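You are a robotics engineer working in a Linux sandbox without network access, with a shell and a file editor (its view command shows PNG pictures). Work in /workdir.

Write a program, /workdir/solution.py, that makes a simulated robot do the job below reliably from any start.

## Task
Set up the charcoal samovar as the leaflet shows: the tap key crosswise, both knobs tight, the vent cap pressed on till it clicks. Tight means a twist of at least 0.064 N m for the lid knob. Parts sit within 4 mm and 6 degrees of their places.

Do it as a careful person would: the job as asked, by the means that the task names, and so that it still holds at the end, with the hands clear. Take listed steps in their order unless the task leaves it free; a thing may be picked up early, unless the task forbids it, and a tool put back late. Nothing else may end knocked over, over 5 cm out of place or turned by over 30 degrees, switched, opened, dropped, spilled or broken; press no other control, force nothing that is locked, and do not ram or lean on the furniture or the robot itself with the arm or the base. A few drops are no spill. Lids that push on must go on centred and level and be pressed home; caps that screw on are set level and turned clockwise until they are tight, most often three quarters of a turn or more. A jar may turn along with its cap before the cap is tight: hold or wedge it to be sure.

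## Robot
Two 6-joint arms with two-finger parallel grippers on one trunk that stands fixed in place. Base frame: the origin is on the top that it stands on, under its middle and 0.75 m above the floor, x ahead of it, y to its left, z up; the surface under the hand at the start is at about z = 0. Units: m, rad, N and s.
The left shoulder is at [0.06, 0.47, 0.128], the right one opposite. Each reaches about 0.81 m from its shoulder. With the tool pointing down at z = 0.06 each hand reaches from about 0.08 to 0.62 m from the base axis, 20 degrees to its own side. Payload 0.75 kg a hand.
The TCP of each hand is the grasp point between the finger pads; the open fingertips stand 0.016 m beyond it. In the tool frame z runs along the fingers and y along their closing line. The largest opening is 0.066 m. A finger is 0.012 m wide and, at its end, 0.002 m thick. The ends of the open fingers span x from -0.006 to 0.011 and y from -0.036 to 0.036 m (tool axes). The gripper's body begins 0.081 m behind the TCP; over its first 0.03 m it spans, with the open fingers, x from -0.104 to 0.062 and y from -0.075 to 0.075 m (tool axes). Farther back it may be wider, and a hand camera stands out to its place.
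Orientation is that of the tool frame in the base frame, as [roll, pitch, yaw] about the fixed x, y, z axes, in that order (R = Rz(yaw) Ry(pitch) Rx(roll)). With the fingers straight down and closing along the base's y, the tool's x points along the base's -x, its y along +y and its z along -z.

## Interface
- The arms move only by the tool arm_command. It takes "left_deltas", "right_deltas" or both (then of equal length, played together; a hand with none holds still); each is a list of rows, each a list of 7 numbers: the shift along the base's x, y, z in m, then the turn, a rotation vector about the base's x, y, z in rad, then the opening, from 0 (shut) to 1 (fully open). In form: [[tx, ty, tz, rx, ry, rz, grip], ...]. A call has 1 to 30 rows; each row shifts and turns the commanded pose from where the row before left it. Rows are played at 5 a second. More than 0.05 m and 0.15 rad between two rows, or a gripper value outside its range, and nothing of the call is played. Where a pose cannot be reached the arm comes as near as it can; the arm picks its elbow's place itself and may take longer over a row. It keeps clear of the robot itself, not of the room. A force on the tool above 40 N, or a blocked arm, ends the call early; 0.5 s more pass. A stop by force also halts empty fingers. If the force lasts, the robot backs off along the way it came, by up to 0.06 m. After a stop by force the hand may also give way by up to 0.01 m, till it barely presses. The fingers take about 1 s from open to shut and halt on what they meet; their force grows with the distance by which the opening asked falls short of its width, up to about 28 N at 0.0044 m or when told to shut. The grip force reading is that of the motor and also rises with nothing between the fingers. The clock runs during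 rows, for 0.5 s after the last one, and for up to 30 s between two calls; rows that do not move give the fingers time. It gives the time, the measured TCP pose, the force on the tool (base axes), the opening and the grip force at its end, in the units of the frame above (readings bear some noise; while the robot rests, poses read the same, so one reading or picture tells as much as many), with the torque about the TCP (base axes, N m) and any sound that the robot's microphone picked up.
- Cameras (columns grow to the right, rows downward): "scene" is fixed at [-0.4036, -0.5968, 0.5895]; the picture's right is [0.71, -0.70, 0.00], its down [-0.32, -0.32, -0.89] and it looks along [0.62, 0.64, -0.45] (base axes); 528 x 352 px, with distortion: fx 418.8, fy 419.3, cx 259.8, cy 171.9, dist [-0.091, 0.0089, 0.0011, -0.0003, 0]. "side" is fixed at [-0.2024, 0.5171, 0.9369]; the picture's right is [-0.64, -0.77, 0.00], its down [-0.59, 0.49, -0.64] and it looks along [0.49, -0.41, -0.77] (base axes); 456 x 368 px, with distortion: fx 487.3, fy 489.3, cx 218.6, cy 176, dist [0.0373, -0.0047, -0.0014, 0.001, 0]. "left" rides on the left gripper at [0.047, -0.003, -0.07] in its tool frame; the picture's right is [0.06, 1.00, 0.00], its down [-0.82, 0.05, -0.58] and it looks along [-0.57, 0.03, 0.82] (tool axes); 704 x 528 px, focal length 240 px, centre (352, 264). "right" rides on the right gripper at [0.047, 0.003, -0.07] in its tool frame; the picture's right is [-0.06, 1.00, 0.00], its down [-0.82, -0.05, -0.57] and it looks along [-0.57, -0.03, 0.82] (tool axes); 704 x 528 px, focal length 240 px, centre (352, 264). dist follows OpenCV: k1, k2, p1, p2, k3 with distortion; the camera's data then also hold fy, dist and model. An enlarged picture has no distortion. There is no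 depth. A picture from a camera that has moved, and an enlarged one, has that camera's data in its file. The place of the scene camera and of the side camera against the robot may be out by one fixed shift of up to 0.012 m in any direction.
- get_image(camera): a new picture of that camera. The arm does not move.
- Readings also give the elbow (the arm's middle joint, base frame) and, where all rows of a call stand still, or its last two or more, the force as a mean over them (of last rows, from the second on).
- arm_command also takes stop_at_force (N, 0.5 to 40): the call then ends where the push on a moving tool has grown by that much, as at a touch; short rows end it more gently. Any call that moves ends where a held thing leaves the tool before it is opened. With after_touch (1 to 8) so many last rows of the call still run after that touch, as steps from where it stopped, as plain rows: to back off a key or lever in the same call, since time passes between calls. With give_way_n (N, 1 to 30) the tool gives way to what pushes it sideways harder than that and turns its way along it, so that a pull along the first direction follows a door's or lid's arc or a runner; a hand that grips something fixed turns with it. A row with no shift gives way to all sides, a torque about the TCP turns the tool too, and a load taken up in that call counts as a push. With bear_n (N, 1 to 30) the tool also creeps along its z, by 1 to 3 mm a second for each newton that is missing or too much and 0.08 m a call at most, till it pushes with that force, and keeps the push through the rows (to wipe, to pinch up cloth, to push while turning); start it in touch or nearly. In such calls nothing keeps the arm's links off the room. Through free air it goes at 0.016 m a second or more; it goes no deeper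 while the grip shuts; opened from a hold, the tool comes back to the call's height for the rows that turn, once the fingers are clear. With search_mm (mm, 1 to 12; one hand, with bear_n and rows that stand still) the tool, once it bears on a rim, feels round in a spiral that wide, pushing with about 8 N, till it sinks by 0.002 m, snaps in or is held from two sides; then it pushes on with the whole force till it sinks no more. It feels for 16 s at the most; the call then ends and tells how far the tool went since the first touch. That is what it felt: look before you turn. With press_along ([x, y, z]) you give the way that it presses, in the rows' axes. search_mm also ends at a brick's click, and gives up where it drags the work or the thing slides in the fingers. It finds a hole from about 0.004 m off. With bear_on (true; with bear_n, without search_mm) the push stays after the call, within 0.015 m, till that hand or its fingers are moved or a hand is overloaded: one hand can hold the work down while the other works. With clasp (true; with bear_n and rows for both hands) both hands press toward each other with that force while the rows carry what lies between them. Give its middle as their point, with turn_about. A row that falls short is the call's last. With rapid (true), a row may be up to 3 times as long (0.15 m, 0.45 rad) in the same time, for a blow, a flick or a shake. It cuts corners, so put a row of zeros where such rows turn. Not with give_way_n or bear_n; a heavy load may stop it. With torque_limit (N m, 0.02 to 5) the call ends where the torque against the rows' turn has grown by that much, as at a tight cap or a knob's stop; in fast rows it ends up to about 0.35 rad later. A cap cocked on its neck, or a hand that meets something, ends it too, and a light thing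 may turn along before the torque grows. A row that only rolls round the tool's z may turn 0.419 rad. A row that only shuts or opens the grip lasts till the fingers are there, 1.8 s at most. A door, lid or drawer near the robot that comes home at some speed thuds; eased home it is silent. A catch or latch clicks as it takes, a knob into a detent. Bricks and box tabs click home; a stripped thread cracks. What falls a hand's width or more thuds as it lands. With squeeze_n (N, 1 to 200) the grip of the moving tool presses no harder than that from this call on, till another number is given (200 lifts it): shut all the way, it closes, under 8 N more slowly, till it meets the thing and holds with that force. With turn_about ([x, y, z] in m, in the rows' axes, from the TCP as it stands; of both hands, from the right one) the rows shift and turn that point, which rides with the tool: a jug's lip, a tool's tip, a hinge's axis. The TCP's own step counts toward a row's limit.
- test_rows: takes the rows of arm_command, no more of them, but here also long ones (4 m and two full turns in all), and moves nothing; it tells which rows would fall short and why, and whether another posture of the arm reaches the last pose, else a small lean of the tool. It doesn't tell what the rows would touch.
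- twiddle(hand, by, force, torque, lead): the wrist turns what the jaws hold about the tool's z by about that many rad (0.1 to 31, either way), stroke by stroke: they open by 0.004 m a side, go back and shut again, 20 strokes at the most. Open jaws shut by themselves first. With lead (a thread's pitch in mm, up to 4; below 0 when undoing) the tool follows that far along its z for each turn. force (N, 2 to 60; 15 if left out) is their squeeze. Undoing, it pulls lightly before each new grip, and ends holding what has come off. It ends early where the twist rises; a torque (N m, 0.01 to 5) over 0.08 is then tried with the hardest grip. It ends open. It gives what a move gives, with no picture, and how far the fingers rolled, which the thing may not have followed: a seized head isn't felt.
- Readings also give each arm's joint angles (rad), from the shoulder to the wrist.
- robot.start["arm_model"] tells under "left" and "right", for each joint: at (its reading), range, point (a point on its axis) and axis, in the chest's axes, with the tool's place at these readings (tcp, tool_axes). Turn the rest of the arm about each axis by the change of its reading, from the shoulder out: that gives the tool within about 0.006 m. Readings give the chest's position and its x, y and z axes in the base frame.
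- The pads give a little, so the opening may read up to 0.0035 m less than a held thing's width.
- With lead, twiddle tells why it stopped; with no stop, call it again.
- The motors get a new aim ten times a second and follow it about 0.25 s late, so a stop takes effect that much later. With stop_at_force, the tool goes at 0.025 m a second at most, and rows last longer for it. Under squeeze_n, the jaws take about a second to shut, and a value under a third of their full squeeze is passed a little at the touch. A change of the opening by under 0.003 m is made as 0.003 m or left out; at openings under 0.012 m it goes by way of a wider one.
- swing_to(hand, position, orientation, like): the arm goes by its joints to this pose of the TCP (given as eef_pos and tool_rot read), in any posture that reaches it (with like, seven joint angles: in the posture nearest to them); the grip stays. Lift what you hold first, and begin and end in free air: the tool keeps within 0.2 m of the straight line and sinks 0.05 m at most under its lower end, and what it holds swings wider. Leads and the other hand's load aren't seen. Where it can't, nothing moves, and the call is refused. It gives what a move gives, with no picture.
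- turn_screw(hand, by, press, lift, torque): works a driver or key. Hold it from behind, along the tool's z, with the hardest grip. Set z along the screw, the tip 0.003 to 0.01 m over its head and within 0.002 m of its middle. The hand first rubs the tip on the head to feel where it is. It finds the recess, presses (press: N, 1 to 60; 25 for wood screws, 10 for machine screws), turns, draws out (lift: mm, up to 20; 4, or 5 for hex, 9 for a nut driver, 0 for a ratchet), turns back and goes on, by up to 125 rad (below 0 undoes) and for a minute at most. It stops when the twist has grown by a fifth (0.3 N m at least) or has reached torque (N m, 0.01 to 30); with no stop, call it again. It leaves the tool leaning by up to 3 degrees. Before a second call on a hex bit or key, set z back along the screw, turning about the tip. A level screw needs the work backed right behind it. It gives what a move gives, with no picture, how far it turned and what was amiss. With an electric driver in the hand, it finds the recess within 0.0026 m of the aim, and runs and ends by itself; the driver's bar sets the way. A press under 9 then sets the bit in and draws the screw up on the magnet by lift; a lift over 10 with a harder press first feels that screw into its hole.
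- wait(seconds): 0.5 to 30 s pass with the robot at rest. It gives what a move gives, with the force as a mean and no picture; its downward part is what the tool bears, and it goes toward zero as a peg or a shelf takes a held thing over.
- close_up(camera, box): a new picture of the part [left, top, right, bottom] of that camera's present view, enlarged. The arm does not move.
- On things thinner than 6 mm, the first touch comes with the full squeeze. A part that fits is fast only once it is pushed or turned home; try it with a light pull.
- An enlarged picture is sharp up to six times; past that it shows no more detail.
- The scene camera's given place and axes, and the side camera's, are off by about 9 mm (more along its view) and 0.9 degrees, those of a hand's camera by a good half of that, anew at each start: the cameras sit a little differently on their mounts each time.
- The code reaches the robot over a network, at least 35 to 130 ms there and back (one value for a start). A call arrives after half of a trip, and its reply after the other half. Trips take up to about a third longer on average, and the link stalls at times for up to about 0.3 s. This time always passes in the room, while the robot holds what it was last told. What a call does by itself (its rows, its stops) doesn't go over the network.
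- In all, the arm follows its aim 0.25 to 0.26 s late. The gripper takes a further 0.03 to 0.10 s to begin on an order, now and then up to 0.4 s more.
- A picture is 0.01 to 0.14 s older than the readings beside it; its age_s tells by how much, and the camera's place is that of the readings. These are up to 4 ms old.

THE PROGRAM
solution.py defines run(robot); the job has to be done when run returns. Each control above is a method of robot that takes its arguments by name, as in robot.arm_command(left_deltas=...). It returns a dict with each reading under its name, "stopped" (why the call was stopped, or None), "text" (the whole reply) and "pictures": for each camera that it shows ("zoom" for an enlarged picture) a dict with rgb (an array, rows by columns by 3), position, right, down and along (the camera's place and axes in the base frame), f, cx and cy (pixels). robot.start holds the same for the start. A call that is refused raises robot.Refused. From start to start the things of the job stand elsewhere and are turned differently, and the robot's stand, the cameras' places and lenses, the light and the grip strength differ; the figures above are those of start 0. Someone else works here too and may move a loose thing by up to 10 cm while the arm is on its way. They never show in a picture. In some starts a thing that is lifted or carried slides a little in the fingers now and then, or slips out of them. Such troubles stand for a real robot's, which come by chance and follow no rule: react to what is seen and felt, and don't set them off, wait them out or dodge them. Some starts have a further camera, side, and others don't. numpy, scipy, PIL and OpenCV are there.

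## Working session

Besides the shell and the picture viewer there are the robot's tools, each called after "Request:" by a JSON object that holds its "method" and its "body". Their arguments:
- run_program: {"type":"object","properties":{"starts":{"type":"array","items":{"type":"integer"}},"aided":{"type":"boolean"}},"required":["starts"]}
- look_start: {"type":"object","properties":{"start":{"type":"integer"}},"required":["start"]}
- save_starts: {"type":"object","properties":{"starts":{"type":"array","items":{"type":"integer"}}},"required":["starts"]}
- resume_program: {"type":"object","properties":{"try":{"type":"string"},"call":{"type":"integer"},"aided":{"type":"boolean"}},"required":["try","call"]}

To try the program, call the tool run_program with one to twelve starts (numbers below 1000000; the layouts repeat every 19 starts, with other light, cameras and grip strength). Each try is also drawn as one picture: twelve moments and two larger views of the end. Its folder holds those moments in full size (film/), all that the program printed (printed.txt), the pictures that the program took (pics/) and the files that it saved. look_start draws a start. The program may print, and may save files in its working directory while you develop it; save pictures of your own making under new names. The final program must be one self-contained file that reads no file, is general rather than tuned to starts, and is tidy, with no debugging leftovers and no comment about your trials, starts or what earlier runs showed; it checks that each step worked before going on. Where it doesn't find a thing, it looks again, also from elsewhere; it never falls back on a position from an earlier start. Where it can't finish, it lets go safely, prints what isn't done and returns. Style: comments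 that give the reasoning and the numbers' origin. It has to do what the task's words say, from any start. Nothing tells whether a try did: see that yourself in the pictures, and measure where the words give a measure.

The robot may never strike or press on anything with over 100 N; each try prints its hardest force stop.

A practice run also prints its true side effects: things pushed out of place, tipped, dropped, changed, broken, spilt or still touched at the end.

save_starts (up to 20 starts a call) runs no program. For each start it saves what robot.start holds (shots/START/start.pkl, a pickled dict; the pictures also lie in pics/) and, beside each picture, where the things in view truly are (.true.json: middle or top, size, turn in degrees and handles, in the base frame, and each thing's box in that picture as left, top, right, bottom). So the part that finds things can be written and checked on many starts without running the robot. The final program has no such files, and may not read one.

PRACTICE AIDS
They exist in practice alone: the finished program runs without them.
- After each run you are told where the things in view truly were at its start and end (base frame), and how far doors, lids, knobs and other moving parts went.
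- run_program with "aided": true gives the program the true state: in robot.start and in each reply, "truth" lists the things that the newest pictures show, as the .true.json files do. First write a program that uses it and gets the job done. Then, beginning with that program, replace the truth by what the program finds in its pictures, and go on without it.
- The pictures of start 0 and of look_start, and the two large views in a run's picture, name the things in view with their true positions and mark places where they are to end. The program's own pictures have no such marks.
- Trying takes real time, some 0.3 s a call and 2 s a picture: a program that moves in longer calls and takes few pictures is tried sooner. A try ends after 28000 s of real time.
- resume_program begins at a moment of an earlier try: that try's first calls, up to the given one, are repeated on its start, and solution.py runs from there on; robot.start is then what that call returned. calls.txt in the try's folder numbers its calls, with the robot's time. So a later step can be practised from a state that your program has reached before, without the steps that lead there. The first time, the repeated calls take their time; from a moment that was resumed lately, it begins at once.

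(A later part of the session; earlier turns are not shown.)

```bash
cd /workdir; cat src/c_shapes.py src/d_parts.py
```

```text
# ---------------------------------------------------------------- shapes (their sizes in mm)

def spread(a, b, spacing):
    """Points along the straight pieces from a[i] to b[i], and the piece of each."""
    counts = np.ceil(np.linalg.norm(b - a, axis=1) / spacing).astype(int)
    piece = np.repeat(np.arange(len(a)), counts)
    share = (np.arange(len(piece)) - (np.cumsum(counts) - counts)[piece] + 0.5) / counts[piece]
    return a[piece] + share[:, None] * (b - a)[piece], piece


def around(r, angle, z):
    return np.stack(np.broadcast_arrays(r * np.cos(angle), r * np.sin(angle), z), -1)


def within(points, centre, radius):
    return (points - centre) ** 2 @ np.ones(3) < radius ** 2


class Turned:
    """A solid of revolution: radius, height, radius, height ... from below, outward and up."""

    def __init__(self, outline, at=np.eye(4), rims=True):
        self.at, self.back = at, inv(at)
        self.outline = outline = np.reshape(outline, (-1, 2)) * MM
        self.normals = unit((np.roll(outline, -1, 0) - outline)[:, ::-1] * [1, -1])
        self.rims = rims
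        middle = [0, (outline[:, 1].min() + outline[:, 1].max()) / 2]
        self.centre = apply(at, [0, *middle])
        self.radius = np.linalg.norm(outline - middle, axis=1).max()
        # The signed distance over the half section, as a table.
        self.cell = max(0.12 * MM, self.radius / 500)
        self.corner = np.array([0, outline[:, 1].min() - 0.02])
        self.last = ((outline.max(0) + 0.02 - self.corner) / self.cell).astype(int)
        filled = cv2.fillPoly(np.zeros(self.last[::-1] + 1, np.uint8),
                              [np.rint((outline - self.corner) / self.cell).astype(np.int32)], 1)
        self.table = self.cell * (cv2.distanceTransform(1 - filled, cv2.DIST_L2, 0)
                                  - cv2.distanceTransform(filled, cv2.DIST_L2, 0))

    def placed(self, T):
        twin = copy.copy(self)
        twin.at, twin.back, twin.centre = T @ self.at, inv(T @ self.at), apply(T, self.centre)
        return twin

    def distance(self, points):
        p = apply(self.back, points)
        r, z = np.hypot(p[..., 0], p[..., 1]) / self.cell, (p[..., 2] - self.corner[1]) / self.cell
        column, row = np.minimum(r, self.last[0]), np.clip(z, 0, self.last[1])
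        return (self.table[(row + 0.5).astype(int), (column + 0.5).astype(int)]
                + np.hypot(r - column, z - row) * self.cell)

    def circles(self, outline, spacing):
        angle, ring = spread(np.zeros((len(outline), 1)), 2 * np.pi * outline[:, :1], spacing)
        return angle[:, 0] / outline[ring, 0], ring

    def skin(self, spacing):
        outline = np.vstack([self.outline, spread(self.outline, np.roll(self.outline, -1, 0), spacing)[0]])
        angle, ring = self.circles(outline, spacing)
        return apply(self.at, around(outline[ring, 0], angle, outline[ring, 1]))

    def pieces(self):
        """Sets of points whose convex hulls together cover the solid."""
        rings = apply(self.at, around(self.outline[:, :1], np.arange(16) * np.pi / 8, self.outline[:, 1:]))
        return np.hstack([rings, np.roll(rings, -1, 0)])[self.normals[:, 0] > 0]

    def edges(self, eye, spacing):
        """Points and directions of the creases, and of the outline as seen from the eye."""
        eye, outline, normals = apply(self.back, eye), self.outline, self.normals
        away, bearing = np.hypot(*eye[:2]) + 1e-9, np.arctan2(eye[1], eye[0])
        angle, ring = self.circles(outline, spacing)
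        sight = np.c_[away * np.cos(angle - bearing), np.full(len(ring), eye[2])] - outline[ring]
        facing = [(sight * n).sum(1) > 0 for n in (normals[ring], normals[ring - 1])]
        crease = (normals[ring] * normals[ring - 1]).sum(1) < np.cos(35 * DEG)
        keep = ((facing[0] != facing[1]) | (crease & facing[0])) & self.rims
        points = [around(outline[ring, 0], angle, outline[ring, 1])[keep]]
        ways = [around(1, angle + np.pi / 2, 0)[keep]]
        # A cone's outline is the two lines along which the line of sight grazes it.
        place, side = spread(outline, np.roll(outline, -1, 0), spacing)
        n = normals[side]
        cosine = ((place * n).sum(1) - n[:, 1] * eye[2]) / (n[:, 0] * away + 1e-12)
        keep = (abs(cosine) < 1) & (place[:, 0] > 0)
        for sign in (-1, 1):
            angle = bearing + sign * np.arccos(cosine[keep])
            points.append(around(place[keep, 0], angle, place[keep, 1]))
            ways.append(around(-n[keep, 1], angle, n[keep, 0]))
        return apply(self.at, np.vstack(points)), np.vstack(ways) @ self.at[:3, :3].T


class Hull:
    """The convex solid round some corners."""

    def __init__(self, corners):
        corners = np.array(corners, float) * MM
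        hull = ConvexHull(corners)
        self.planes = np.unique(hull.equations.round(6), axis=0)
        self.centre = (corners.min(0) + corners.max(0)) / 2
        self.radius = np.linalg.norm(corners - self.centre, axis=1).max()
        ends = [np.delete(hull.simplices[face], k)
                for face, k in itertools.product(range(len(hull.simplices)), range(3))
                if face < hull.neighbors[face, k]
                and hull.equations[face, :3] @ hull.equations[hull.neighbors[face, k], :3] < 0.98]
        self.ends = corners[np.transpose(ends)]

    def distance(self, points):
        return (self.planes[:, :3] @ points.reshape(-1, 3).T + self.planes[:, 3:]).max(0).reshape(points.shape[:-1])

    def skin(self, spacing):
        return np.vstack([spread(*self.ends, spacing)[0], np.unique(np.vstack(self.ends), axis=0)])

    def pieces(self):
        return [self.skin(0.02)]

    def edges(self, eye, spacing):
        points, piece = spread(*self.ends, spacing)
        return points, unit(self.ends[1] - self.ends[0])[piece]


def block(x, y, z):
    return Hull(list(itertools.product(x, y, z)))


def pipe(radius, *course):
    """Round bars from each point of the course to the next."""
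    course = np.array(course, float)
    return [Turned([0, 0, radius, 0, radius, length, 0, length], shift(a * MM) @ aligning(UP, b - a), False)
            for a, b, length in zip(course, course[1:], np.linalg.norm(np.diff(course, axis=0), axis=1))]


class Thing:
    """Some solids with a pose. Its z is its axis, from its underside up."""

    def __init__(self, name, solids, colour=None, tilts=(0,), grips=(), symmetry=15):
        self.name, self.solids, self.pose = name, solids, np.eye(4)
        self.colour = colour
        self.tilts = np.array(tilts) * DEG  # at which it can lie on a table
        self.grips = grips                  # each: height and width (mm), cost, and the bearings if not all will do
        self.symmetry = symmetry            # it looks the same after a turn of so many degrees
        self.round, self.skins = len(solids) == 1, {}
        self.rough = False                  # only its place is known, not how it lies
        self.centre = max(solids, key=lambda solid: solid.radius).centre
        self.radius = max(np.linalg.norm(s.centre - self.centre) + s.radius for s in solids)

    def at(self, pose, name=None, rough=False):
        twin = copy.copy(self)
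        twin.pose, twin.name, twin.rough = pose, name or self.name, rough
        return twin

    def joined(self, part):
        """The thing with a part made fast on it as it stands."""
        solids = self.solids + [solid.placed(inv(self.pose) @ part.pose) for solid in part.solids]
        return Thing(self.name, solids, self.colour, self.tilts / DEG, self.grips, self.symmetry).at(self.pose)

    @property
    def middle(self):
        return apply(self.pose, self.centre)

    def skin(self, spacing):
        if spacing not in self.skins:
            self.skins[spacing] = np.vstack([solid.skin(spacing) for solid in self.solids])
        return self.skins[spacing]

    def distance(self, points, limit=0.06):
        """Signed distances of some points from the thing, as far as they are below the limit."""
        if self.rough:
            return np.minimum(np.linalg.norm(points - self.middle, axis=1) - self.radius, limit)
        result = np.full(len(points), float(limit))
        near = np.flatnonzero(within(points, self.middle, self.radius + limit))
        local = apply(inv(self.pose), points[near])
        for solid in self.solids if len(near) else []:
            close = within(local, solid.centre, solid.radius + limit)
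            result[near[close]] = np.minimum(result[near[close]], solid.distance(local[close]))
        return result

    def hides(self, points, eye, margin=-0.3 * MM):
        """Which of the points does the thing, grown by the margin, hide from the eye?"""
        back = inv(self.pose)
        points, eye = apply(back, points), apply(back, eye)
        length = np.linalg.norm(eye - points, axis=1)
        way = (eye - points) / length[:, None]
        hidden = np.zeros(len(points), bool)
        for solid in self.solids:
            nearest = ((solid.centre - points) * way).sum(1)
            chord = (solid.radius + max(margin, 0)) ** 2 - ((solid.centre - points) ** 2).sum(1) + nearest ** 2
            chord = np.sqrt(np.maximum(chord, 0))
            rays = np.flatnonzero(~hidden & (chord > 0) & (nearest + chord > 0) & (nearest - chord < length))
            if len(rays):
                first = np.maximum(nearest - chord, 0.6 * MM)[rays, None]
                last = np.minimum(nearest + chord, length - 0.02)[rays, None]
                steps = np.linspace(0, 1, int(min(solid.radius / MM + 8, 48))) ** 1.5
                along = (first + (last - first) * steps)[..., None] * way[rays, None]
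                hidden[rays] = (solid.distance(points[rays, None] + along) < margin).any(1)
        return hidden


# ---------------------------------------------------------------- the parts and the robot
# All sizes were measured in close-ups from the calibrated hand cameras. In the finished samovar
# every part stands upright with its frame parallel to the samovar's, whose tap points along -x.

STUD = 0.054    # the studs stand this far to either side of the chimney,
VENT = 0.0513   # the vent this far toward the tap,
SOCKET = 0.120  # and the tap's socket this far out

BRASS, RED, BLACK = range(3)

BOARD_HALF = np.array([0.15, 0.31])
BOARD = Thing("board", [block(*np.outer(BOARD_HALF / MM, (-1, 1)), (-8, 0))])
STAND = Thing("key stand", [Turned([7.5, 0, 19, 0, 19, 24.5, 18, 25.5, 7.5, 25.5], shift(-0.095, 0.125, 0))])
SAMOVAR = Thing("samovar", [
    Turned([0, 12, 46.5, 12, 31.4, 28, 31.4, 52, 34, 58, 49, 67, 63, 78, 70.5, 86, 75, 92, 75, 93.5,
            76.3, 95, 75, 96.5, 75, 162.5, 76.3, 164, 75, 165.5, 75, 169.5, 70.8, 177, 71.5, 178, 71.5, 187,
            66.3, 187, 66.3, 179.5, 71, 168, 71, 100, 50, 70, 21.7, 70, 21.7, 233, 20.5, 234, 18, 234,
            18, 100, 0, 100]),
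    Turned([0, 85, 9, 85, 11.8, 89, 11.8, 117, 8.6, 117, 7.3, 115.5, 7.3, 92, 0, 92], shift(-SOCKET, 0, 0)),
    block((-51, 51), (-51, 51), (9, 14)),
    *[bar for x in (-45, 45) for y in (-45, 45) for bar in pipe(9, (x, y, 0), (x, y, 9))],
    *pipe(7, (-73, 0, 103), (-109, 0, 103)), *pipe(5, (-130, 0, 103), (-147, 0, 99), (-153, 0, 79)),
    *[bar for side in (-1, 1) for bar in pipe(8, (-30, 104 * side, 152), (30, 104 * side, 152))],
    *[bar for side in (-1, 1) for x in (-25, 25) for bar in pipe(3, (x, 70 * side, 152), (x, 98 * side, 152))]],
    BRASS)
HANDLE = Thing("handle", pipe(8, (0, 0, 0), (0, 0, 60)), grips=[(30, 16, 0)])
KEY = Thing("tap key", [
    Turned([0, 0, 7, 0, 7, 23, 11, 23, 11, 27, 0, 27]),
    Hull([(x, side * y, z) for x in (-2.75, 2.75) for side in (-1, 1)
          for y, z in ((5, 27), (18, 43), (14, 55), (0, 61))])], 
    BRASS, (0, 103), [(46, 5.5, 0, 90, 270), (24.5, 22, 4)], 180)  # by the blade or, if it lies flat, the collar
LID = Thing("ring lid", [
    Turned([23, 8, 62, 8, 62, 0, 65, 0, 65, 8, 73.9, 8, 73.9, 9.4, 72.3, 11, 69, 11, 68, 11.7, 67, 11, 37, 11,
            36, 11.7, 35, 11, 27.9, 11, 27.9, 27.8, 27, 28.7, 23, 28.7]),
    *[Turned([0, 11, 2.5, 11, 2.5, 20.4, 1.4, 21.6, 0, 21.6], shift(0, y, 0)) for y in (STUD, -STUD)],
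    Turned([0, 11, 4, 11, 4, 18.9, 2.6, 20.3, 0, 20.3], shift(-VENT, 0, 0))], 
    BRASS, (0, 7), [(22, 55.8, 0)], 360)
KNOB = Thing("knob", [Turned([3.6, 0, 8, 0, 8, 12.9, 12.5, 16.6, 12.5, 27.4, 5.8, 32.1, 0, 32.1, 0, 14, 3.2, 14])],
             BLACK, (0, 79, 92, 105, 180), [(23, 25, 0), (5, 16, 4)])
CAP = Thing("vent cap", [Turned([5.3, 0, 8.45, 0, 8.45, 14.7, 3.1, 18, 3.5, 21, 2.7, 22, 0, 22, 0, 12, 4.4, 12,
                                 4.4, 0.7])], BRASS, (0, 78, 90, 102), [(10, 16.9, 0), (13.5, 16.9, 2)])
CROWN = Thing("crown", [Turned([22.8, 0, 27.3, 0, 27.3, 27, 31, 29, 31, 38.9, 28.7, 38.9, 27.8, 38, 27.8, 32, 22.8, 32])],
              BRASS, (0, 14, 85, 180), [(34, 62, 0), (16, 54.6, 0)])
POT = Thing("teapot", [
    Turned([0, 0, 25.6, 0, 25.6, 6.4, 35, 11.5, 41.5, 19, 45, 33, 43, 45.5, 37.4, 56.5, 26.9, 64.5, 26.9, 75,
            23, 75, 23, 60, 0, 60]),
    *pipe(3.4, (0, -34.5, 53.5), (0, -60.6, 59), (0, -70.7, 43), (0, -59, 24.2), (0, -41, 23)),
    *pipe(5.5, (0, 40, 28.7), (0, 56.3, 35.2), (0, 62, 54.5), (0, 71.3, 65.7))],
    RED, (0, 12), [(71.5, 53.8, 0)], 360)
POT_LID = Thing("teapot lid", [
    Turned([0, 0, 21.8, 0, 21.8, 6.7, 28.2, 6.7, 28.2, 9.2, 18, 14.3, 6, 16.3, 9, 20.4, 9, 28.6, 5.5, 31, 0, 31])],
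    RED, (0, 18, 132), [(25, 18, 0)])

# One finger from its pad's plane outward, and the rest of the hand, in the tool frame.
FINGER = Thing("finger", [Hull([(x, y, z) for z, xs, ys in (
    (16, (-3.5, 8.5), (0, 2)), (0, (-8, 12), (0, 9)), (-25, (-18, 21), (3, 22)), (-45, (-27, 30), (4, 26)),
    (-70, (-20, 22), (4, 24))) for x in xs for y in ys])])
FINGERS = (FINGER, Thing("finger", [Hull(np.vstack(FINGER.solids[0].ends) / MM * [1, -1, 1])]))
PALM = Thing("palm", [block((-35, 25), (-75, 75), (-95, -70)), block((-110, 0), (-27, 27), (-138, -88)),
                      block((30, 62), (-22, 22), (-100, -74)), block((-35, 35), (-35, 35), (-215, -95))])
LINK = Thing("arm", pipe(32, (0, 0, -320), (0, 0, 20)))  # upper arm or forearm, back from its far joint
ARM_FOOT = Thing("arm foot", [Turned([0, -128, 105, -128, 105, -50, 60, -40, 60, 35, 0, 35])])
TRUNK = Thing("trunk", [Turned([0, 0, 50, 0, 50, 45, 47, 62, 33, 64, 33, 100, 0, 100]),
                        *pipe(20, (0, 0, 60), (-200, 0, 710))])


def arm_things(arm, q, gap):
    """The arm as things that block a way or a view, fingers first."""
    elbow, wrist, tool = arm.base(arm.errors) @ arm.chain(q + arm.errors[:6])
    return [FINGERS[0].at(tool @ shift(0, gap / 2, 0)), FINGERS[1].at(tool @ shift(0, -gap / 2, 0)),
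            PALM.at(tool), LINK.at(wrist), LINK.at(elbow)]
```

```bash
cd /workdir; cat src/f_world.py src/h_plans.py
```

```text
# ---------------------------------------------------------------- keeping clear of things

class World:
    """Where things are, as last seen, and ways for an arm between them."""

    ROOM = 0.019  # kept free on the way: a moving arm strays from its line by up to half of this
    FAR = 0.025   # greater distances aren't worked out
    FINGER_POINTS = [finger.skin(4 * MM) for finger in FINGERS]
    PALM_POINTS = PALM.skin(14 * MM)

    def __init__(self, arms):
        self.arms = arms
        self.things = {}
        self.floor = 0.0
        self.tried = []  # the tool poses at which parts have been reached for
        self.random = np.random.default_rng(0)

    def scene(self, *without):
        """All that stands about or is held, except the things with these names."""
        held = [arm.held.at(arm.tool() @ arm.held.pose) for arm in self.arms if arm.held]
        return [thing for thing in [*self.things.values(), *held] if thing.name not in without]

    def imagine(self, *things):
        """The world as it would be with these things there."""
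        twin = copy.copy(self)
        twin.things = {**self.things, **{thing.name: thing for thing in things}}
        return twin

    def blinds(self, *without):
        """All that can block a view of the other things."""
        return self.scene("board", *without) + [TRUNK] + [ARM_FOOT.at(shift(a.shoulder)) for a in self.arms]

    def loose(self, *without):
        """The parts that still lie about, except those with these names."""
        return [thing for thing in self.scene(*without) if thing.grips and thing.middle[2] < self.floor + 0.1]

    def clearance(self, arm, qs, gap=None, held=None, without=(), alone=False, graze=0):
        """For each posture, how far the arm and what it holds stay from everything else.

        What a light touch can't upset counts as graze farther off.
        """
        qs = np.atleast_2d(qs)
        result = np.full(len(qs), -1.0)
        valid = np.flatnonzero(np.isfinite(qs).all(1))
        for first in range(0, len(valid), 200):
            some = valid[first:first + 200]
            result[some] = self.room(arm, qs[some], arm.gap if gap is None else gap, held, without, alone, graze)
        return result

    def room(self, arm, qs, gap, held, without, alone, graze):
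        elbow, wrist, tool = (arm.base(arm.errors) @ T for T in arm.chain(qs + arm.errors[:6]))
        fine = [self.FINGER_POINTS[0] + [0, gap / 2, 0], self.FINGER_POINTS[1] - [0, gap / 2, 0]]
        if held:
            fine.append(apply(held.pose, held.skin(max(4 * MM, held.radius / 8))))
        local = np.vstack([*fine, self.PALM_POINTS])
        hand = local @ tool[:, :3, :3].transpose(0, 2, 1) + tool[:, None, :3, 3]
        elbow, wrist = elbow[:, None, :3, 3], wrist[:, None, :3, 3]
        share = np.linspace(0, 1, 10)[:, None]
        links = np.hstack([elbow + share * (wrist - elbow), elbow + 0.45 * share * (arm.shoulder - elbow)])
        other = self.arms[arm is self.arms[0]]
        obstacles = [(thing, -graze * (thing.name in (BOARD.name, STAND.name, TRUNK.name)))
                     for thing in [*self.scene(*without, arm.held and arm.held.name), TRUNK]]
        obstacles += [(ARM_FOOT.at(shift(a.shoulder)), 0.01) for a in self.arms]
        if not alone:
            obstacles += [(thing, 0.02) for thing in arm_things(other, other.q, other.gap)]
        least = np.full(len(qs), self.FAR)
        # Fingers are drawn exactly, the palm only by its edges and the links by their axes.
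        count = len(local) - len(self.PALM_POINTS)
        for points, pad in ((hand[:, :count], 0), (hand[:, count:], 0.008), (links, 0.045)):
            flat = points.reshape(-1, 3)
            low, high = flat.T.copy().min(1), flat.T.copy().max(1)
            room = flat[:, 2] - self.floor + graze
            for thing, extra in obstacles:
                limit = self.FAR + pad + extra
                if np.linalg.norm(np.clip(thing.middle, low, high) - thing.middle) < thing.radius + limit:
                    room = np.minimum(room, thing.distance(flat, limit) - extra)
            least = np.minimum(least, room.reshape(len(qs), -1).min(1) - pad)
        # The camera's bracket can swing into the arm's own forearm.
        palm, forearm = hand[:, local[:, 0] < -0.05] - wrist, unit(elbow - wrist)
        along = np.maximum((palm * forearm).sum(2, keepdims=True), 0.06)
        own = np.linalg.norm(palm - along * forearm, axis=2).min(1)
        return np.where(own > 0.04, least, -1.0)

    def route(self, arm, goal):
        """Corners of a clear joint-space way to the goal: straight, over the top, or by a search."""
        ends = np.array([arm.q, goal])
        tight = self.clearance(arm, ends, held=arm.held) - 1.5 * MM
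        upright = np.cos(30 * DEG)  # the teapot isn't tipped further than this

        def clear(a, b):
            qs = np.linspace(a, b, int(abs(b - a) @ [45, 45, 40, 15, 18, 9]) + 2)
            # Near a tight end the way need only grow roomier.
            need = (tight + 0.04 * np.linalg.norm(qs[:, None] - ends, axis=2)).min(1).clip(max=self.ROOM)
            if arm.held and arm.held.name == POT.name and (arm.tool(qs) @ arm.held.pose)[:, 2, 2].min() < upright:
                return False
            return all((self.clearance(arm, qs[k::3], held=arm.held) >= need[k::3]).all() for k in range(3))

        def shortened(path):
            for last in range(len(path) - 1, 1, -1):
                if clear(path[0], path[last]):
                    return [path[last]] + shortened(path[last:])
            return [path[1]] + shortened(path[1:]) if len(path) > 1 else []

        if clear(*ends):
            return [goal]
        for height in (0.12, 0.2, 0.3, 0.36, 0.42):
            raised = [arm.solve(shift(0, 0, max(height - T[2, 3], 0)) @ T) for T in arm.tool(ends)]
            path = [ends[0], *[q for q in raised if np.isfinite(q).all()], goal]
            if all(clear(a, b) for a, b in zip(path, path[1:])):
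                return shortened(path)
        trees = [[[ends[0]]], [[goal]]]  # each branch is a whole way from its root
        for attempt in range(600):
            grown, far = trees[attempt % 2], trees[1 - attempt % 2]
            q = self.random.normal(ends[0] + self.random.random() * (goal - ends[0]), 0.5).clip(arm.low, arm.high)
            branch = min(grown, key=lambda way: np.linalg.norm(way[-1] - q))
            q = branch[-1] + (q - branch[-1]) * min(1, self.random.uniform(0.1, 0.6) / np.linalg.norm(q - branch[-1]))
            if clear(branch[-1], q):
                grown.append(branch + [q])
                meets = min(far, key=lambda way: np.linalg.norm(way[-1] - q))
                if clear(q, meets[-1]):
                    path = grown[-1] + meets[::-1]
                    return shortened(path[::-1] if attempt % 2 else path)
        raise Trouble(f"the {arm.name} arm has no clear way")


# ---------------------------------------------------------------- choosing grasps

LIFT = 0.035  # a part first goes straight up by this much: the key's stem clears its stand


class Seat:
    """Where a part belongs: on which thing, and where in that thing's frame.

    The last depth of the way down leads it in. All parts stand parallel to the samovar.
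    """

    def __init__(self, base, offset, depth):
        self.base, self.offset, self.depth = base, offset, depth
        self.rise = depth + 0.012

    def pose(self, world):
        samovar = world.things[SAMOVAR.name].pose
        return shift(apply(world.things[self.base].pose, self.offset) - samovar[:3, 3]) @ samovar


class Grasps:
    """All ways to hold a part: with the closing line across its axis or, to get a small one out of a corner, along it.

    Each is the tool's pose in the part's frame. Those of one group differ only by a turn of the
    part that leaves it looking the same, so a part taken with one may be set down with another.
    """

    def __init__(self, part):
        self.part, rows = part, []
        bearings, skin = np.arange(0, 360, 15), part.skin(part.radius / 8)
        grips = [(np.eye(4), range(-105, 106, 5), *grip) for grip in part.grips]
        if part.radius < 0.025:
            grips.append((about(0, np.pi / 2), (0, 5, 10), part.centre[2] / MM, 2 * part.centre[2] / MM, 6))
        for across, leans, height, width, cost, *allowed in grips:
            fingers = np.vstack([points + [0, side * width * MM / 2, 0]
                                 for points, side in zip(World.FINGER_POINTS, (1, -1))])
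            # The pads' middle line is 2.5 mm off the TCP. Deep grips are firmer, shallow ones reach lower.
            for lean, depth, bearing in itertools.product(leans, (7, 10, 13), allowed or bearings):
                pose = (about(2, bearing * DEG) @ shift(0, 0, height * MM) @ across @ about(1, lean * DEG) @ DOWN
                        @ shift(-2.5 * MM, 0, -depth * MM))
                points = apply(inv(pose), skin)
                points[:, 1] = abs(points[:, 1]) - width * MM / 2
                if min(FINGER.distance(points, MM).min(), part.at(inv(pose)).distance(fingers, MM).min()) > -0.6 * MM:
                    rows.append((pose, width * MM, cost + abs(lean) / 45 + (depth - 7) / 8,
                                 hash((height, lean, depth, bearing % part.symmetry))))
        self.poses, self.widths, self.costs, self.groups = map(np.array, zip(*rows))


class Station:
    """A place where an arm takes a part or sets it down, and what each grasp costs there."""

    BACK = 0.035  # the hand comes and goes along its fingers by this much

    def __init__(self, world, arm, grasps, pose, rise, graze=0):
        self.world, self.arm, self.grasps, self.pose = world, arm, grasps, pose
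        self.rise = rise    # the part goes up or comes down by this much
        self.graze = graze  # in a tight corner, the fingers may come this much nearer to fixed things
        tools = pose @ grasps.poses
        self.qs = arm.solve(np.array([tools, tools @ shift(0, 0, -0.01), tools @ shift(0, 0, -self.BACK),
                                      shift(0, 0, rise) @ tools]))
        self.rough = np.where(abs(self.qs - self.qs[0]).max((0, 2)) < 0.7, arm.strain(self.qs).max(0), np.inf)
        self.known = {}

    def best(self, members):
        """The least cost among these grasps of one group, the grasp, and the gap to open to."""
        members = members[np.isfinite(self.rough[members])]
        key = self.grasps.groups[members[0]]
            self.known[key] = self.weigh(members)

    def weigh(self, members):
        world, arm, part = self.world, self.arm, self.grasps.part
        width, options = self.grasps.widths[members[0]], []
        about_it = world.imagine(part.at(self.pose))
        for gap in sorted({min(FULL_GAP, width + extra) for extra in (0.008, 0.016, 0.03)}):
            room = about_it.clearance(arm, self.qs[:3, members].reshape(-1, 6), gap, alone=True, graze=self.graze)
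            room = room.reshape(3, -1)
            free = (room > 1.3 * MM).all(0)
            members, room = members[free], room[:, free]
            options += zip(self.rough[members] + tightness(room).sum(0), members, itertools.repeat(gap))
            if not len(members):
                break
        for cost, k, gap in sorted(options)[:6]:
            held = part.at(inv(self.grasps.poses[k]))
            shut = world.clearance(arm, self.qs[0, k], width, None, [part.name], True, self.graze)[0]
            lifted = world.clearance(arm, self.qs[3, k], width, held, [part.name], True, 3 * self.graze)[0]
            if shut > 0.5 * MM and (lifted > 4 * MM or not self.rise):
                return cost, k, gap
        return np.inf, None, None


def tightness(room):
    return 3 * MM / (room + 1 * MM)


class Move:
    """One carry of a part: the arm, the grasp, where it goes, the gaps at both ends."""

    def __init__(self, cost, start, end, taken, put):
        grasps = start.grasps
        self.cost, self.part, self.arm, self.width = cost, grasps.part, start.arm, grasps.widths[taken[1]]
        self.grasp = grasps.poses[taken[1]]
        self.goal = end.pose @ grasps.poses[put[1]] @ inv(self.grasp)
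        self.lift, self.gaps = start.rise, (taken[2], put[2])


def best_move(starts, ends):
    """The cheapest carry from one station to the other (given for each arm), or None."""
    best = None
    for start, end in zip(starts, ends):
        grasps = start.grasps
        groups = [np.flatnonzero(grasps.groups == group) for group in np.intersect1d(
            *[grasps.groups[np.isfinite(station.rough)] for station in (start, end)])]
        bounds = [grasps.costs[g[0]] + start.rough[g].min() + end.rough[g].min()
                  + 5 * tightness(min(0.012, (FULL_GAP - grasps.widths[g[0]]) / 2)) for g in groups]
        found, (new, known) = 0, sorted((start, end), key=lambda station: len(station.known))
        for k in np.argsort(bounds):
            if best and (bounds[k] > best.cost or found > 12):
                break
            if any(np.isinf(station.best(groups[k])[0]) for station in (known, new)):
                continue
            taken, put = start.best(groups[k]), end.best(groups[k])
            cost = grasps.costs[groups[k][0]] + taken[0] + put[0]
            found += 1
            if cost < (best.cost if best else np.inf):
                best = Move(cost, start, end, taken, put)
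    return best


def stations(world, grasps, pose, rise, graze=0):
    return [Station(world, arm, grasps, pose, rise, graze) for arm in world.arms]


def detour(world, starts, ends=None):
    """The best carry to a free spot of the board, where the part is stood up or laid another way round."""
    grasps, board, options = starts[0].grasps, world.things[BOARD.name], []
    part = grasps.part
    skin = part.skin(part.radius / 6)
    for tries in range(120):
        lie = part.pose if tries % 2 and tilt_of(part.pose) > 60 * DEG else np.eye(4)
        lie = about(2, world.random.uniform(-np.pi, np.pi)) @ shift(-apply(lie, part.centre)) @ lie
        points = apply(lie, skin)
        foot = abs(points[points[:, 2] < points[:, 2].min() + 3 * MM, :2]).max(0)
        place = world.random.uniform(-1, 1, 2) * (BOARD_HALF - foot - 0.015)
        spot = board.pose @ shift(*place, -points[:, 2].min()) @ lie
        if min(thing.distance(apply(spot, skin)).min() for thing in world.blinds(part.name)) > 0.025:
            there = stations(world, grasps, spot, LIFT)
            move = best_move(starts, there)
            if move:
                onward = best_move(there, ends) if ends else move  # without one, it will need yet another spot
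                options.append((move.cost + (onward.cost if onward else 100)
                                + 3 * np.linalg.norm(spot[:3, 3] - part.middle), move))
            if sum(cost < 100 for cost, _ in options) == 4:
                break
    return min(options, key=lambda option: option[0])[1] if options else None


def plan(world, part, goal, rise):
    """The next carry on the part's way to its goal, and whether it gets it there.

    If no grasp fits both ends, the part goes in another way round, to be turned there, or else by a detour.
    If it can't be taken at all, a neighbour has to make room.
    """
    grasps = Grasps(part)
    ends = stations(world, grasps, goal, rise)
    for graze in (0, 3.5 * MM):
        starts = stations(world, grasps, part.pose, max(LIFT, rise), graze)
        for start, tried in itertools.product(starts, world.tried):  # a grasp that has failed here may fail again
            apart = between(tried, part.pose @ grasps.poses) / np.repeat([0.02, 20 * DEG], 3)
            start.rough += 1.5 * (np.linalg.norm(apart, axis=1) < 1)
        for angles in [(0,)] if part.round else [(0,), (-30, 30), (-60, 60), (-90, 90)]:
            moves = [best_move(starts, stations(world, grasps, goal @ about(2, angle * DEG), rise) if angle else ends)
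                     for angle in angles]
            if any(moves):
                return min(filter(None, moves), key=lambda move: move.cost), True
        if move := detour(world, starts, ends):
            return move, False
    for other in world.loose(part.name):
        freed = stations(world.imagine(other.at(shift(UP))), grasps, part.pose, LIFT)
        if best_move(freed, freed) and (move := detour(world, stations(world, Grasps(other), other.pose, LIFT))):
            return move, False
    raise Trouble(f"no grasp takes the {part.name} to its place")


def plumb(arm, point):
    """Joint angles that put the TCP at a point, pointing down as steeply as the arm's reach allows."""
    toward = unit((arm.shoulder - point) * [1, 1, 0])
    for lean in np.arange(0, 25, 0.5) * DEG:
        q = arm.solve(shift(point) @ turn(lean * np.cross(UP, toward)) @ about(2, np.arctan2(-toward[1], -toward[0])) @ DOWN)
        if q[2] > arm.low[2] + 0.1:
            return q
    raise Trouble(f"the {arm.name} arm can't reach there from above")


def handle_grasp(world, arm):
    """The arm's grasp of the samovar by the nearer handle, and its gap. It leaves the room above the lid free."""
    place = shift(-0.03, 0.104 * np.sign(arm.shoulder[1]), 0.152) @ about(1, np.pi / 2)
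    grasps, pose = Grasps(HANDLE), world.things["samovar"].pose @ place
    station = Station(world, arm, grasps, pose, 0)
    station.rough += 5 * np.linalg.norm((place @ grasps.poses)[:, :3, 2] - [0, -np.sign(place[1, 3]), -0.4], axis=1)
    _, k, gap = station.weigh(np.argsort(station.rough)[:min(300, np.isfinite(station.rough).sum())])
    if k is None:
        raise Trouble(f"the {arm.name} hand has no room at the samovar's handle")
    return place @ grasps.poses[k], gap


def stroke_range(world, arm, knob):
    """The widest range of the wrist's roll in which fingers round the knob pass the chimney and all else."""
    rolls = np.arange(-2.6, 2.61, 0.1)
    qs = np.c_[np.tile(plumb(arm, apply(knob.pose, [0, 0, 0.03]))[:5], (len(rolls), 1)), rolls]
    free = world.clearance(arm, qs, 0.031, without=[knob.name]) > 3.5 * MM
    runs = [run for run in np.split(rolls[free], np.flatnonzero(np.diff(rolls[free]) > 0.15) + 1) if len(run) > 7]
    if not runs:
        raise Trouble(f"the {arm.name} hand has no room to turn the {knob.name}")
    return max(runs, key=lambda run: len(run) - 3 * abs(run.mean()))[[0, -1]]
```

```bash
cd /workdir; cat src/i_hands.py src/j_job.py
```

```text
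# ---------------------------------------------------------------- taking and setting down

class Hands:
    """Takes parts, sets them down, screws and presses them, all by sight."""

    def __init__(self, body, world, eyes):
        self.body, self.world, self.eyes = body, world, eyes
        self.move = None  # the latest that was begun

    def reach(self, arm, pose):
        """Go to a tool pose by a clear way."""
        q = arm.solve(pose)
        if not np.isfinite(q).all():
            raise Trouble(f"the {arm.name} arm can't reach there")
        self.eyes.go(arm, q)

    def sight(self, arm, part):
        """The part as this arm's own camera sees it from close by: what is left of the arm's errors drops out."""
        view = self.eyes.picture(arm, framed([part]))
        others = self.world.blinds(part.name)
        seen = fit(part, [view], others, (3, 2, 1), doubt=(0.7 * MM, 0.5 * DEG, 0.5 * DEG))
        log(' sight', part.name, between(part.pose, seen.pose) * 1e3, agreement(seen, [view], others).mean())
        if agreement(seen, [view], others).mean() < 0.35:
            keep([view], [seen])
            raise Trouble(f"the {part.name} is no longer where it was")
        return seen

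    def clasp(self, arm, part, grasp, gap):
        """Close the fingers on a part. Returns it, with its pose in the tool frame."""
        body, back = self.body, shift(0, 0, -Station.BACK)
        body.grip(arm, gap)
        self.reach(arm, part.pose @ grasp @ back)
        body.settle(arm, part.pose @ grasp @ back)
        part = self.sight(arm, part)
        if body.glide(arm, part.pose @ grasp):
            body.settle(arm, part.pose @ grasp)
        elif np.linalg.norm(between(arm.tool(), part.pose @ grasp)[:3]) > 3.5 * MM:
            raise Trouble(f"the fingers met something on their way to the {part.name}")
        log(' at', between(arm.tool(), part.pose @ grasp) * 1e3)
        held = inv(arm.tool()) @ part.pose
        body.grip(arm, 0)
        log(' gap', arm.gap * 1e3)
        return part.at(shift(0, -apply(held, part.centre)[1], 0) @ held)  # the jaws centre it

    def withdraw(self, arm, gap):
        """Open the fingers and draw them back."""
        if arm.held:
            self.world.things[arm.held.name] = arm.held.at(arm.tool() @ arm.held.pose)
            arm.held = None
        self.body.grip(arm, gap)
        self.body.glide(arm, arm.tool() @ shift(0, 0, -Station.BACK), last=5 * MM)

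    def take(self, move):
        arm, part, self.move, self.body.clicked = move.arm, move.part, move, False
        self.eyes.park(self.body.other(arm))
        held = self.clasp(arm, part, move.grasp, move.gaps[0])
        if not -5 * MM < arm.gap - move.width < 2 * MM:
            raise Trouble(f"the {part.name} wasn't gripped")
        arm.held = held
        del self.world.things[part.name]

    def measure(self, arm, seat, rises):
        """See, with both hands' cameras, how the part sits in the fingers and where its seat is."""
        other, held = self.body.other(arm), arm.held
        if not self.holds():
            raise Trouble(f"the {held.name} has slipped out of the fingers")
        # If it has slid, it has likely sunk, or swung about the line between the pads.
        pads = shift(2.5 * MM, 0, 8 * MM)
        guesses = [held.at(shift(0, 0, -sink * MM) @ arm.tool() @ pads @ about(1, swing * DEG) @ inv(pads) @ held.pose)
                   for sink in (0, 10, 20) for swing in (0, -12, 12, -24, 24, -36, 36)]
        shown = [guesses[0], held.at(seat.pose(self.world))]
        own = self.eyes.picture(arm, framed(shown))
        views = [own] + self.eyes.look(shown, rises, [other], [own])
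        self.eyes.park(other)
        seen, merit = self.eyes.locate(guesses, seat.base, views)
        if merit < 0.4:
            raise Trouble(f"the {held.name} isn't in the hand as it should be")
        arm.held = seen.at(inv(arm.tool()) @ seen.pose)

    def put(self, move, seat):
        """Set the held part down in its seat, and let go only once it is seen to be well on its way in."""
        body, world, arm = self.body, self.world, move.arm
        spin = inv(seat.pose(world)) @ move.goal

        def tool(height):
            goal = shift(0, 0, height) @ seat.pose(world) @ spin
            if arm.held.round:  # how it is spun in the hand doesn't matter
                goal = goal @ about(2, yaw_of(move.grasp @ arm.held.pose))
            return goal @ inv(arm.held.pose)

        for height in (seat.rise + 0.02, seat.rise + 0.01):  # stop well above, in case it has slid on the way
            if world.clearance(arm, arm.solve(tool(height)), held=arm.held)[0] > 0.006:
                self.reach(arm, tool(height))
                self.measure(arm, seat, (20,))
                break
        self.reach(arm, tool(seat.rise))
        for _ in range(3):
            body.settle(arm, tool(seat.depth + 0.007), arm.held.pose, within=1 * MM)
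            self.measure(arm, seat, (20, 20))
            body.settle(arm, tool(seat.depth + 0.004), arm.held.pose)
            log(' hover', between(arm.tool() @ arm.held.pose, tool(seat.depth + 0.004) @ arm.held.pose) * 1e3)
            try:
                # It ends just short of the seat: pushing on the parts below would shift them.
                body.glide(arm, tool(0.5 * MM), arm.held.pose, stride=3 * MM)
                log(' down', between(arm.tool() @ arm.held.pose, tool(0) @ arm.held.pose) * 1e3)
                self.measure(arm, seat, (20,))
                miss = inv(seat.pose(world) @ spin) @ arm.tool() @ arm.held.pose
                off = spin[:3, :3] @ miss[:3, 3]
                log(' miss', off * 1e3, tilt_of(miss) / DEG)
                if off[2] < max(seat.depth - 8 * MM, 4 * MM) and np.hypot(*off[:2]) < 5 * MM:
                    return self.withdraw(arm, move.gaps[1])
            finally:
                if self.holds():
                    height = tool(seat.depth + 0.007)[2, 3] - arm.tool()[2, 3]
                    body.glide(arm, shift(0, 0, height) @ arm.tool(), arm.held.pose, stride=4 * MM)
        raise Trouble(f"the {arm.held.name} doesn't go in")

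    def holds(self):
        return self.move and self.move.arm.held and self.move.arm.gap > 0.3 * self.move.width

    def let_go(self):
        """After a mishap: set what is held down where it came from, and get both hands clear."""
        body, world, move = self.body, self.world, self.move
        if self.holds():
            arm, origin = move.arm, move.part.pose
            tool = origin @ inv(arm.held.pose)
            if world.clearance(arm, arm.solve(tool), graze=3.5 * MM)[0] < 0:  # it has swung too far to lie as it did
                tool = origin @ move.grasp
                tool = shift(origin[:3, 3] - (tool @ arm.held.pose)[:3, 3]) @ tool
            self.reach(arm, shift(0, 0, move.lift) @ tool)
            body.settle(arm, shift(0, 0, move.lift) @ tool, arm.held.pose)
            body.glide(arm, tool, arm.held.pose, stride=3 * MM)
            self.withdraw(arm, move.gaps[0])
        for arm in body.arms:
            if arm.held:  # it has slipped out, and will have fallen about straight down
                lost, arm.held = arm.held.at(arm.tool() @ arm.held.pose), None
                fall = lost.middle[2] - world.floor - lost.centre[2] - 0.008
                world.things[lost.name] = lost.at(shift(0, 0, -fall) @ lost.pose, rough=True)
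            if world.clearance(arm, arm.q, alone=True)[0] < 0.008:
                self.withdraw(arm, arm.gap + 0.012)

    def carry(self, move, seat):
        arm = move.arm
        self.take(move)
        if not self.body.glide(arm, shift(0, 0, move.lift) @ arm.tool(), arm.held.pose, last=6 * MM):
            raise Trouble(f"the {move.part.name} doesn't come up")
        self.put(move, seat)

    def swivel(self, part, angle):
        """Turn a part about its axis where it stands."""
        grasps = Grasps(part)
        move = best_move(*[stations(self.world, grasps, part.pose @ about(2, a), 0) for a in (0, angle)])
        if not move:
            raise Trouble(f"no grasp turns the {part.name}")
        arm = move.arm
        log('swivel', arm.name, move.cost, 'lean', np.arccos(-move.grasp[2, 2]) / DEG, np.array(move.gaps) * 1e3)
        self.take(move)
        try:
            held = arm.held.pose
            self.body.glide(arm, arm.tool() @ held @ about(2, angle) @ inv(held), held, last=1 * MM)
        finally:
            self.withdraw(arm, move.gaps[0])

    @contextlib.contextmanager
    def steadied(self, part):
        """While one hand holds the samovar's handle, the other, nearer to the part, may work on it.

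        The samovar is light and tall: 1.5 N sideways at its lid tip it over.
        """
        body, worker = self.body, self.eyes.nearer(part.middle)
        holder = body.other(worker)
        self.eyes.park(worker)
        grasp, gap = handle_grasp(self.world, holder)
        try:
            self.clasp(holder, self.world.things[SAMOVAR.name], grasp, gap)
            if not 0.011 < holder.gap < 0.019:
                raise Trouble("the samovar's handle wasn't gripped")
            yield worker
        finally:
            if np.linalg.norm(worker.tool()[:3, 3] - part.middle) < 0.045:
                if worker.gap > 0.004:
                    body.grip(worker, 0.036)
                q = np.r_[plumb(worker, worker.tool()[:3, 3] + 0.028 * UP)[:5], worker.q[5]]
                body.glide(worker, worker.tool(q), last=5 * MM)
            if self.world.clearance(holder, holder.q, alone=True)[0] < 0.015:
                self.withdraw(holder, gap)

    def hover(self, arm, part, height, roll):
        """Point the open hand down at a part on the lid from above. Returns the joint angles that
        put the TCP at this height over its underside."""
        def posture(part, height):
            return np.r_[plumb(arm, apply(part.pose, [0, 0, height]))[:5], roll]

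        self.body.grip(arm, 0.04)
        self.eyes.go(arm, posture(part, height + 0.025))
        self.body.settle(arm, arm.tool(posture(part, height + 0.025)))
        return posture(self.sight(arm, part), height)

    def screw(self, knob):
        """Turn a knob that stands on its stud till it is tight."""
        body = self.body

        def stroke(first, last, pace, twist):
            body.grip(arm, 0.031)
            body.roll(arm, first, 0.28)
            goal = arm.tool(np.r_[q[:5], first])
            if (abs(between(arm.tool(), goal)) > [1 * MM, 1 * MM, 2.5 * MM, 1 * DEG, 1 * DEG, 3 * DEG]).any():
                body.settle(arm, goal, within=1 * MM)
            if not 0.02 < body.grip(arm, 0) < 0.027:
                raise Trouble(f"the {knob.name} isn't between the fingers")
            at = between(arm.tool(q), arm.tool())[:3] * 1e3  # DEV
            body.bear(arm, 10)  # more than the shoulder's friction hides, so that the lid isn't lifted
            stopped = body.roll(arm, last, pace, torque_limit=twist)
            log('  stroke', body.robot.n, arm.q[5] - first, body.reply[arm.name + '_ft_torque'][2], bool(stopped), at, between(arm.tool(q), arm.tool())[:3] * 1e3, tilt_of(arm.tool() @ DOWN) / DEG, arm.gap * 1e3)
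            if not stopped:
                body.bear(arm, -10)
            return stopped

        with self.steadied(knob) as arm:
            low, high = stroke_range(self.world, arm, knob)
            middle = (low + high) / 2
            q = self.hover(arm, knob, 0.031, middle)
            body.glide(arm, arm.tool(q))
            # The knob runs freely for four turns. Its twist rises over the last half radian, to 0.1 N m,
            # and then it stops dead; the pads slip at 0.2 N m, before the thread comes to harm.
            turned = 0
            while not (stroke(low, high, 0.1, 0.05) and stroke(middle - 0.3, middle + 0.3, 0.025, 0.12)):
                turned += high - low
                if turned > 45:
                    raise Trouble(f"the {knob.name} doesn't get tight")

    def press(self, cap):
        """Press the cap, which stands on the vent, with the shut fingertips till it clicks."""
        body = self.body
        with self.steadied(cap) as arm:
            q = self.hover(arm, cap, 0.022 + 0.016, plumb(arm, cap.middle)[5])
            touch = arm.tool(q) @ shift(-2.5 * MM, 0, 0)
            body.grip(arm, 0)
            for _ in range(3):
                body.glide(arm, shift(3 * MM * UP) @ touch)
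                body.settle(arm, shift(3 * MM * UP) @ touch)
                body.glide(arm, touch)
                self.push(arm, touch)
                if body.clicked:
                    break

    def push(self, arm, touch):
        """Push down harder and harder till there is a click, and straight: a cap that is dragged sideways jams."""
        body, force = self.body, 0
        # Only the shoulder is to move. The other joints go to the middle of their bands, where they hold best.
        arm.gauge()
        slack = np.array([0.0, 1, 0, 0, 0, 0])
        body.insist(arm, [arm.aim + 0.85 * (slack - arm.slack) * arm.band(arm.q)])
        arm.slack = slack
        while not body.clicked and force < 24 and arm.force < 31:  # it takes about 10 N
            off = between(touch, arm.tool())[:3]
            log('  press', force, off * 1e3, arm.force)
            if np.hypot(*off[:2]) > 3 * MM or off[2] < -4 * MM:  # the fingers are sliding off
                break
            if np.hypot(*off[:2]) > 1 * MM:
                body.step(arm, np.r_[0, 0, 0, np.linalg.solve(arm.jacobian(arm.q)[:2, 3:5], -0.6 * off[:2]), 0], 1)
            body.bear(arm, 3)
            force += 3
        log('  pressed', force, between(touch, arm.tool())[:3] * 1e3, arm.force)
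        body.bear(arm, -force)


# ---------------------------------------------------------------- the job

KNOBS = [KNOB.at(np.eye(4), "first knob"), KNOB.at(np.eye(4), "second knob")]
LID_TOP = 0.011

# Where each part rests when it is merely set down. A knob then stands 3.5 mm over the lid.
SEATS = {
    KEY.name: Seat(SAMOVAR.name, (-SOCKET, 0, 0.093), 0.024),
    LID.name: Seat(SAMOVAR.name, (0, 0, 0.179), 0.047),
    KNOBS[0].name: Seat(LID.name, (0, -STUD, LID_TOP + 0.0035), 0.007),
    KNOBS[1].name: Seat(LID.name, (0, STUD, LID_TOP + 0.0035), 0.007),
    CAP.name: Seat(LID.name, (-VENT, 0, LID_TOP + 0.0015), 0.0075),
    CROWN.name: Seat(SAMOVAR.name, (0, 0, 0.208), 0.026),
    POT.name: Seat(CROWN.name, (0, 0, 0.032), 0.007),
    POT_LID.name: Seat(POT.name, (0, 0, 0.0683), 0.0067)}
# Fingers round the key's collar would meet the socket, so they let it slide down the second half of its way.
HALFWAY = Seat(SAMOVAR.name, (-SOCKET, 0, 0.104), 0.013)


class Job:
    """The leaflet's steps, each checked by sight before the next begins."""

    # Well within the 4 mm and 6 degrees that are asked for, and well over what the pictures can be off.
    SHIFT, HEIGHT, TILT, TURN = 2.8 * MM, 3.4 * MM, 3.5 * DEG, 2.5 * DEG

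    def __init__(self, body, world):
        self.body, self.world = body, world
        self.eyes = Eyes(body, world)
        self.hands = Hands(body, world, self.eyes)
        self.found = {}  # where each part lay at first
        self.steps = [
            ("find the parts", self.begin, None),
            ("put the tap key in crosswise", self.install, KEY.name),
            ("put the ring lid on", self.install, LID.name),
            ("screw the first knob tight", self.tighten, KNOBS[0].name),
            ("set the ring lid straight", self.install, LID.name),  # it turns a little with each knob
            ("screw the second knob tight", self.tighten, KNOBS[1].name),
            ("set the ring lid straight again", self.install, LID.name),
            ("press the vent cap on", self.click, CAP.name),
            ("see that the ring lid is still straight", self.close, LID.name),
            ("put the crown on", self.install, CROWN.name),
            ("put the teapot on", self.install, POT.name),
            ("put the teapot's lid on", self.cover, POT_LID.name),
            ("see that the tap key is still crosswise", self.install, KEY.name)]

    def begin(self, _):
        self.eyes.take_stock([LID, CROWN, POT, POT_LID, KEY, *KNOBS, CAP])
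        things = self.world.things
        for knob, found in zip(KNOBS, sorted([things[knob.name] for knob in KNOBS], key=lambda knob: knob.middle[1])):
            things[knob.name] = knob.at(found.pose)  # each goes on the stud at its own side
        self.found = {name: thing.pose for name, thing in things.items()}

    def miss(self, name):
        """The pose of a part as seen from its seat; None if it isn't thereabouts."""
        world, seat = self.world, SEATS[name]
        part = world.things[name]
        if part.rough or np.linalg.norm(part.pose[:3, 3] - seat.pose(world)[:3, 3]) > 0.03:
            return None
        guesses = [part.at(part.pose @ T) for T in about(2, np.arange(0, part.symmetry, 15) * DEG)]
        seen, merit = self.eyes.locate(guesses, seat.base, self.eyes.look_round(part, (40, 25, 25)), spin=True)
        if merit < SURE:
            return None
        world.things[name] = seen
        if seat.base == LID.name:
            # A stud under a part is hidden, but the part shows how far the lid has turned:
            # it can't stand upright within 10 mm of the stud unless it is on it.
            lid = world.things[LID.name]
            place = apply(inv(lid.pose), seen.pose[:3, 3])
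            angle = wrap(np.arctan2(place[1], place[0]) - np.arctan2(seat.offset[1], seat.offset[0]))
            if abs(angle) * STUD < 0.0095 and tilt_of(seen.pose) < self.TILT:
                log(' lid turned', angle / DEG)
                world.things[LID.name] = lid.at(lid.pose @ about(2, angle))
        miss = inv(seat.pose(world)) @ seen.pose
        log('check', name, miss[:3, 3] * 1e3, tilt_of(miss) / DEG, 0 if part.round else yaw_of(miss) / DEG)
        return miss

    def flaw(self, name):
        """How far a part is turned from right in its seat; None if it isn't seated."""
        miss, part = self.miss(name), self.world.things[name]
        if miss is None:
            self.eyes.recount(name)
            self.eyes.find(name)
        elif (np.hypot(*miss[:2, 3]) < self.SHIFT and miss[2, 3] < self.HEIGHT
              and tilt_of(miss) < min(self.TILT, self.SHIFT / part.radius)):
            return 0 if part.round else wrap(yaw_of(miss) * 360 / part.symmetry) * part.symmetry / 360
        return None

    def bring(self, name, seat):
        """Carry a part to a seat, or to a spot on the board if it needs another grasp for that."""
        world = self.world
        move, final = plan(world, world.things[name], seat.pose(world), seat.rise)
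        log(move.part.name, move.width * 1e3, move.goal[:3, 3] * 1e3, move.arm.name, final, move.cost, 'lean', np.arccos(-move.grasp[2, 2]) / DEG, np.array(move.gaps) * 1e3)
        world.tried.append(move.part.pose @ move.grasp)
        self.hands.carry(move, seat if final else self.rest(move.goal))

    def rest(self, pose):
        return Seat(BOARD.name, (inv(self.world.things[BOARD.name].pose) @ pose)[:3, 3], 0)

    def install(self, name):
        """See to it that a part is in its seat and the right way round."""
        for _ in range(8):
            turned = self.flaw(name)
            if turned is None:
                flat = name == KEY.name and tilt_of(self.world.things[name].pose) > 60 * DEG
                self.bring(name, HALFWAY if flat else SEATS[name])
            elif abs(turned) > self.TURN:
                self.hands.swivel(self.world.things[name], -turned)
            else:
                return
        raise Trouble(f"the {name} doesn't stay in its place")

    def fasten(self, name, height):
        """From now on the part is one with the lid."""
        things = self.world.things
        lid = things[LID.name]
        things[LID.name] = lid.joined(things.pop(name).at(lid.pose @ shift(*SEATS[name].offset[:2], height)))

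    def tighten(self, name):
        self.install(name)
        self.hands.screw(self.world.things[name])
        miss = self.miss(name)
        if miss is None or miss[2, 3] > -0.002:
            raise Trouble(f"the {name} has stopped short of the lid")
        self.fasten(name, LID_TOP)

    def click(self, name):
        self.install(name)
        if not self.body.clicked:
            self.hands.press(self.world.things[name])
        if not self.body.clicked:  # a click can go unheard, but it takes the cap 1 mm lower than it stood
            miss = self.miss(name)
            if miss is None or miss[2, 3] > -0.85 * MM:
                raise Trouble(f"the {name} doesn't click")
        self.fasten(name, LID_TOP + 0.001)

    def close(self, name):
        """From now on the lid is one with the samovar: with its knobs it is the better landmark from above."""
        self.install(name)
        things = self.world.things
        things[SAMOVAR.name] = things[SAMOVAR.name].joined(things.pop(name))

    def cover(self, name):
        """Put the teapot's lid on. If the teapot has turned meanwhile, the lid comes off again to free its neck."""
        self.install(name)
        turned = self.flaw(POT.name)
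        if turned is None or abs(turned) > self.TURN + 1.5 * DEG:
            self.bring(name, self.rest(self.found[name]))
            raise Trouble("the teapot has shifted")

    def attempt(self, step, name):
        """Do a step; after a mishap, look at things afresh and begin it again. Tells if it got done."""
        for tries in range(6):
            try:
                if tries and name:
                    self.hands.let_go()
                    self.eyes.review()
                    base, things = SEATS[name].base, self.world.things
                    if base in SEATS and things[name].middle[2] < things[base].middle[2]:
                        self.install(base)
                step(name)
                return True
            except (Trouble, self.body.robot.Refused) as trouble:
                print("Mishap:", trouble)
        return False

    def work(self, first=0):
        for k, (what, step, name) in list(enumerate(self.steps))[first:]:
            if not self.attempt(step, name):
                print("Not done:", "; ".join(what for what, _, _ in self.steps[k:]))
                with contextlib.suppress(Trouble, self.body.robot.Refused):
                    self.hands.let_go()
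                break
            print("Done:", what)
            save(self.body, self.world, f's{k + 1}', found=self.found)
        for arm in self.body.arms:
            with contextlib.suppress(Trouble, self.body.robot.Refused):
                self.eyes.park(arm)


def run(robot):
    body = Body(Counting(robot))
    Job(body, World(body.arms)).work()
```

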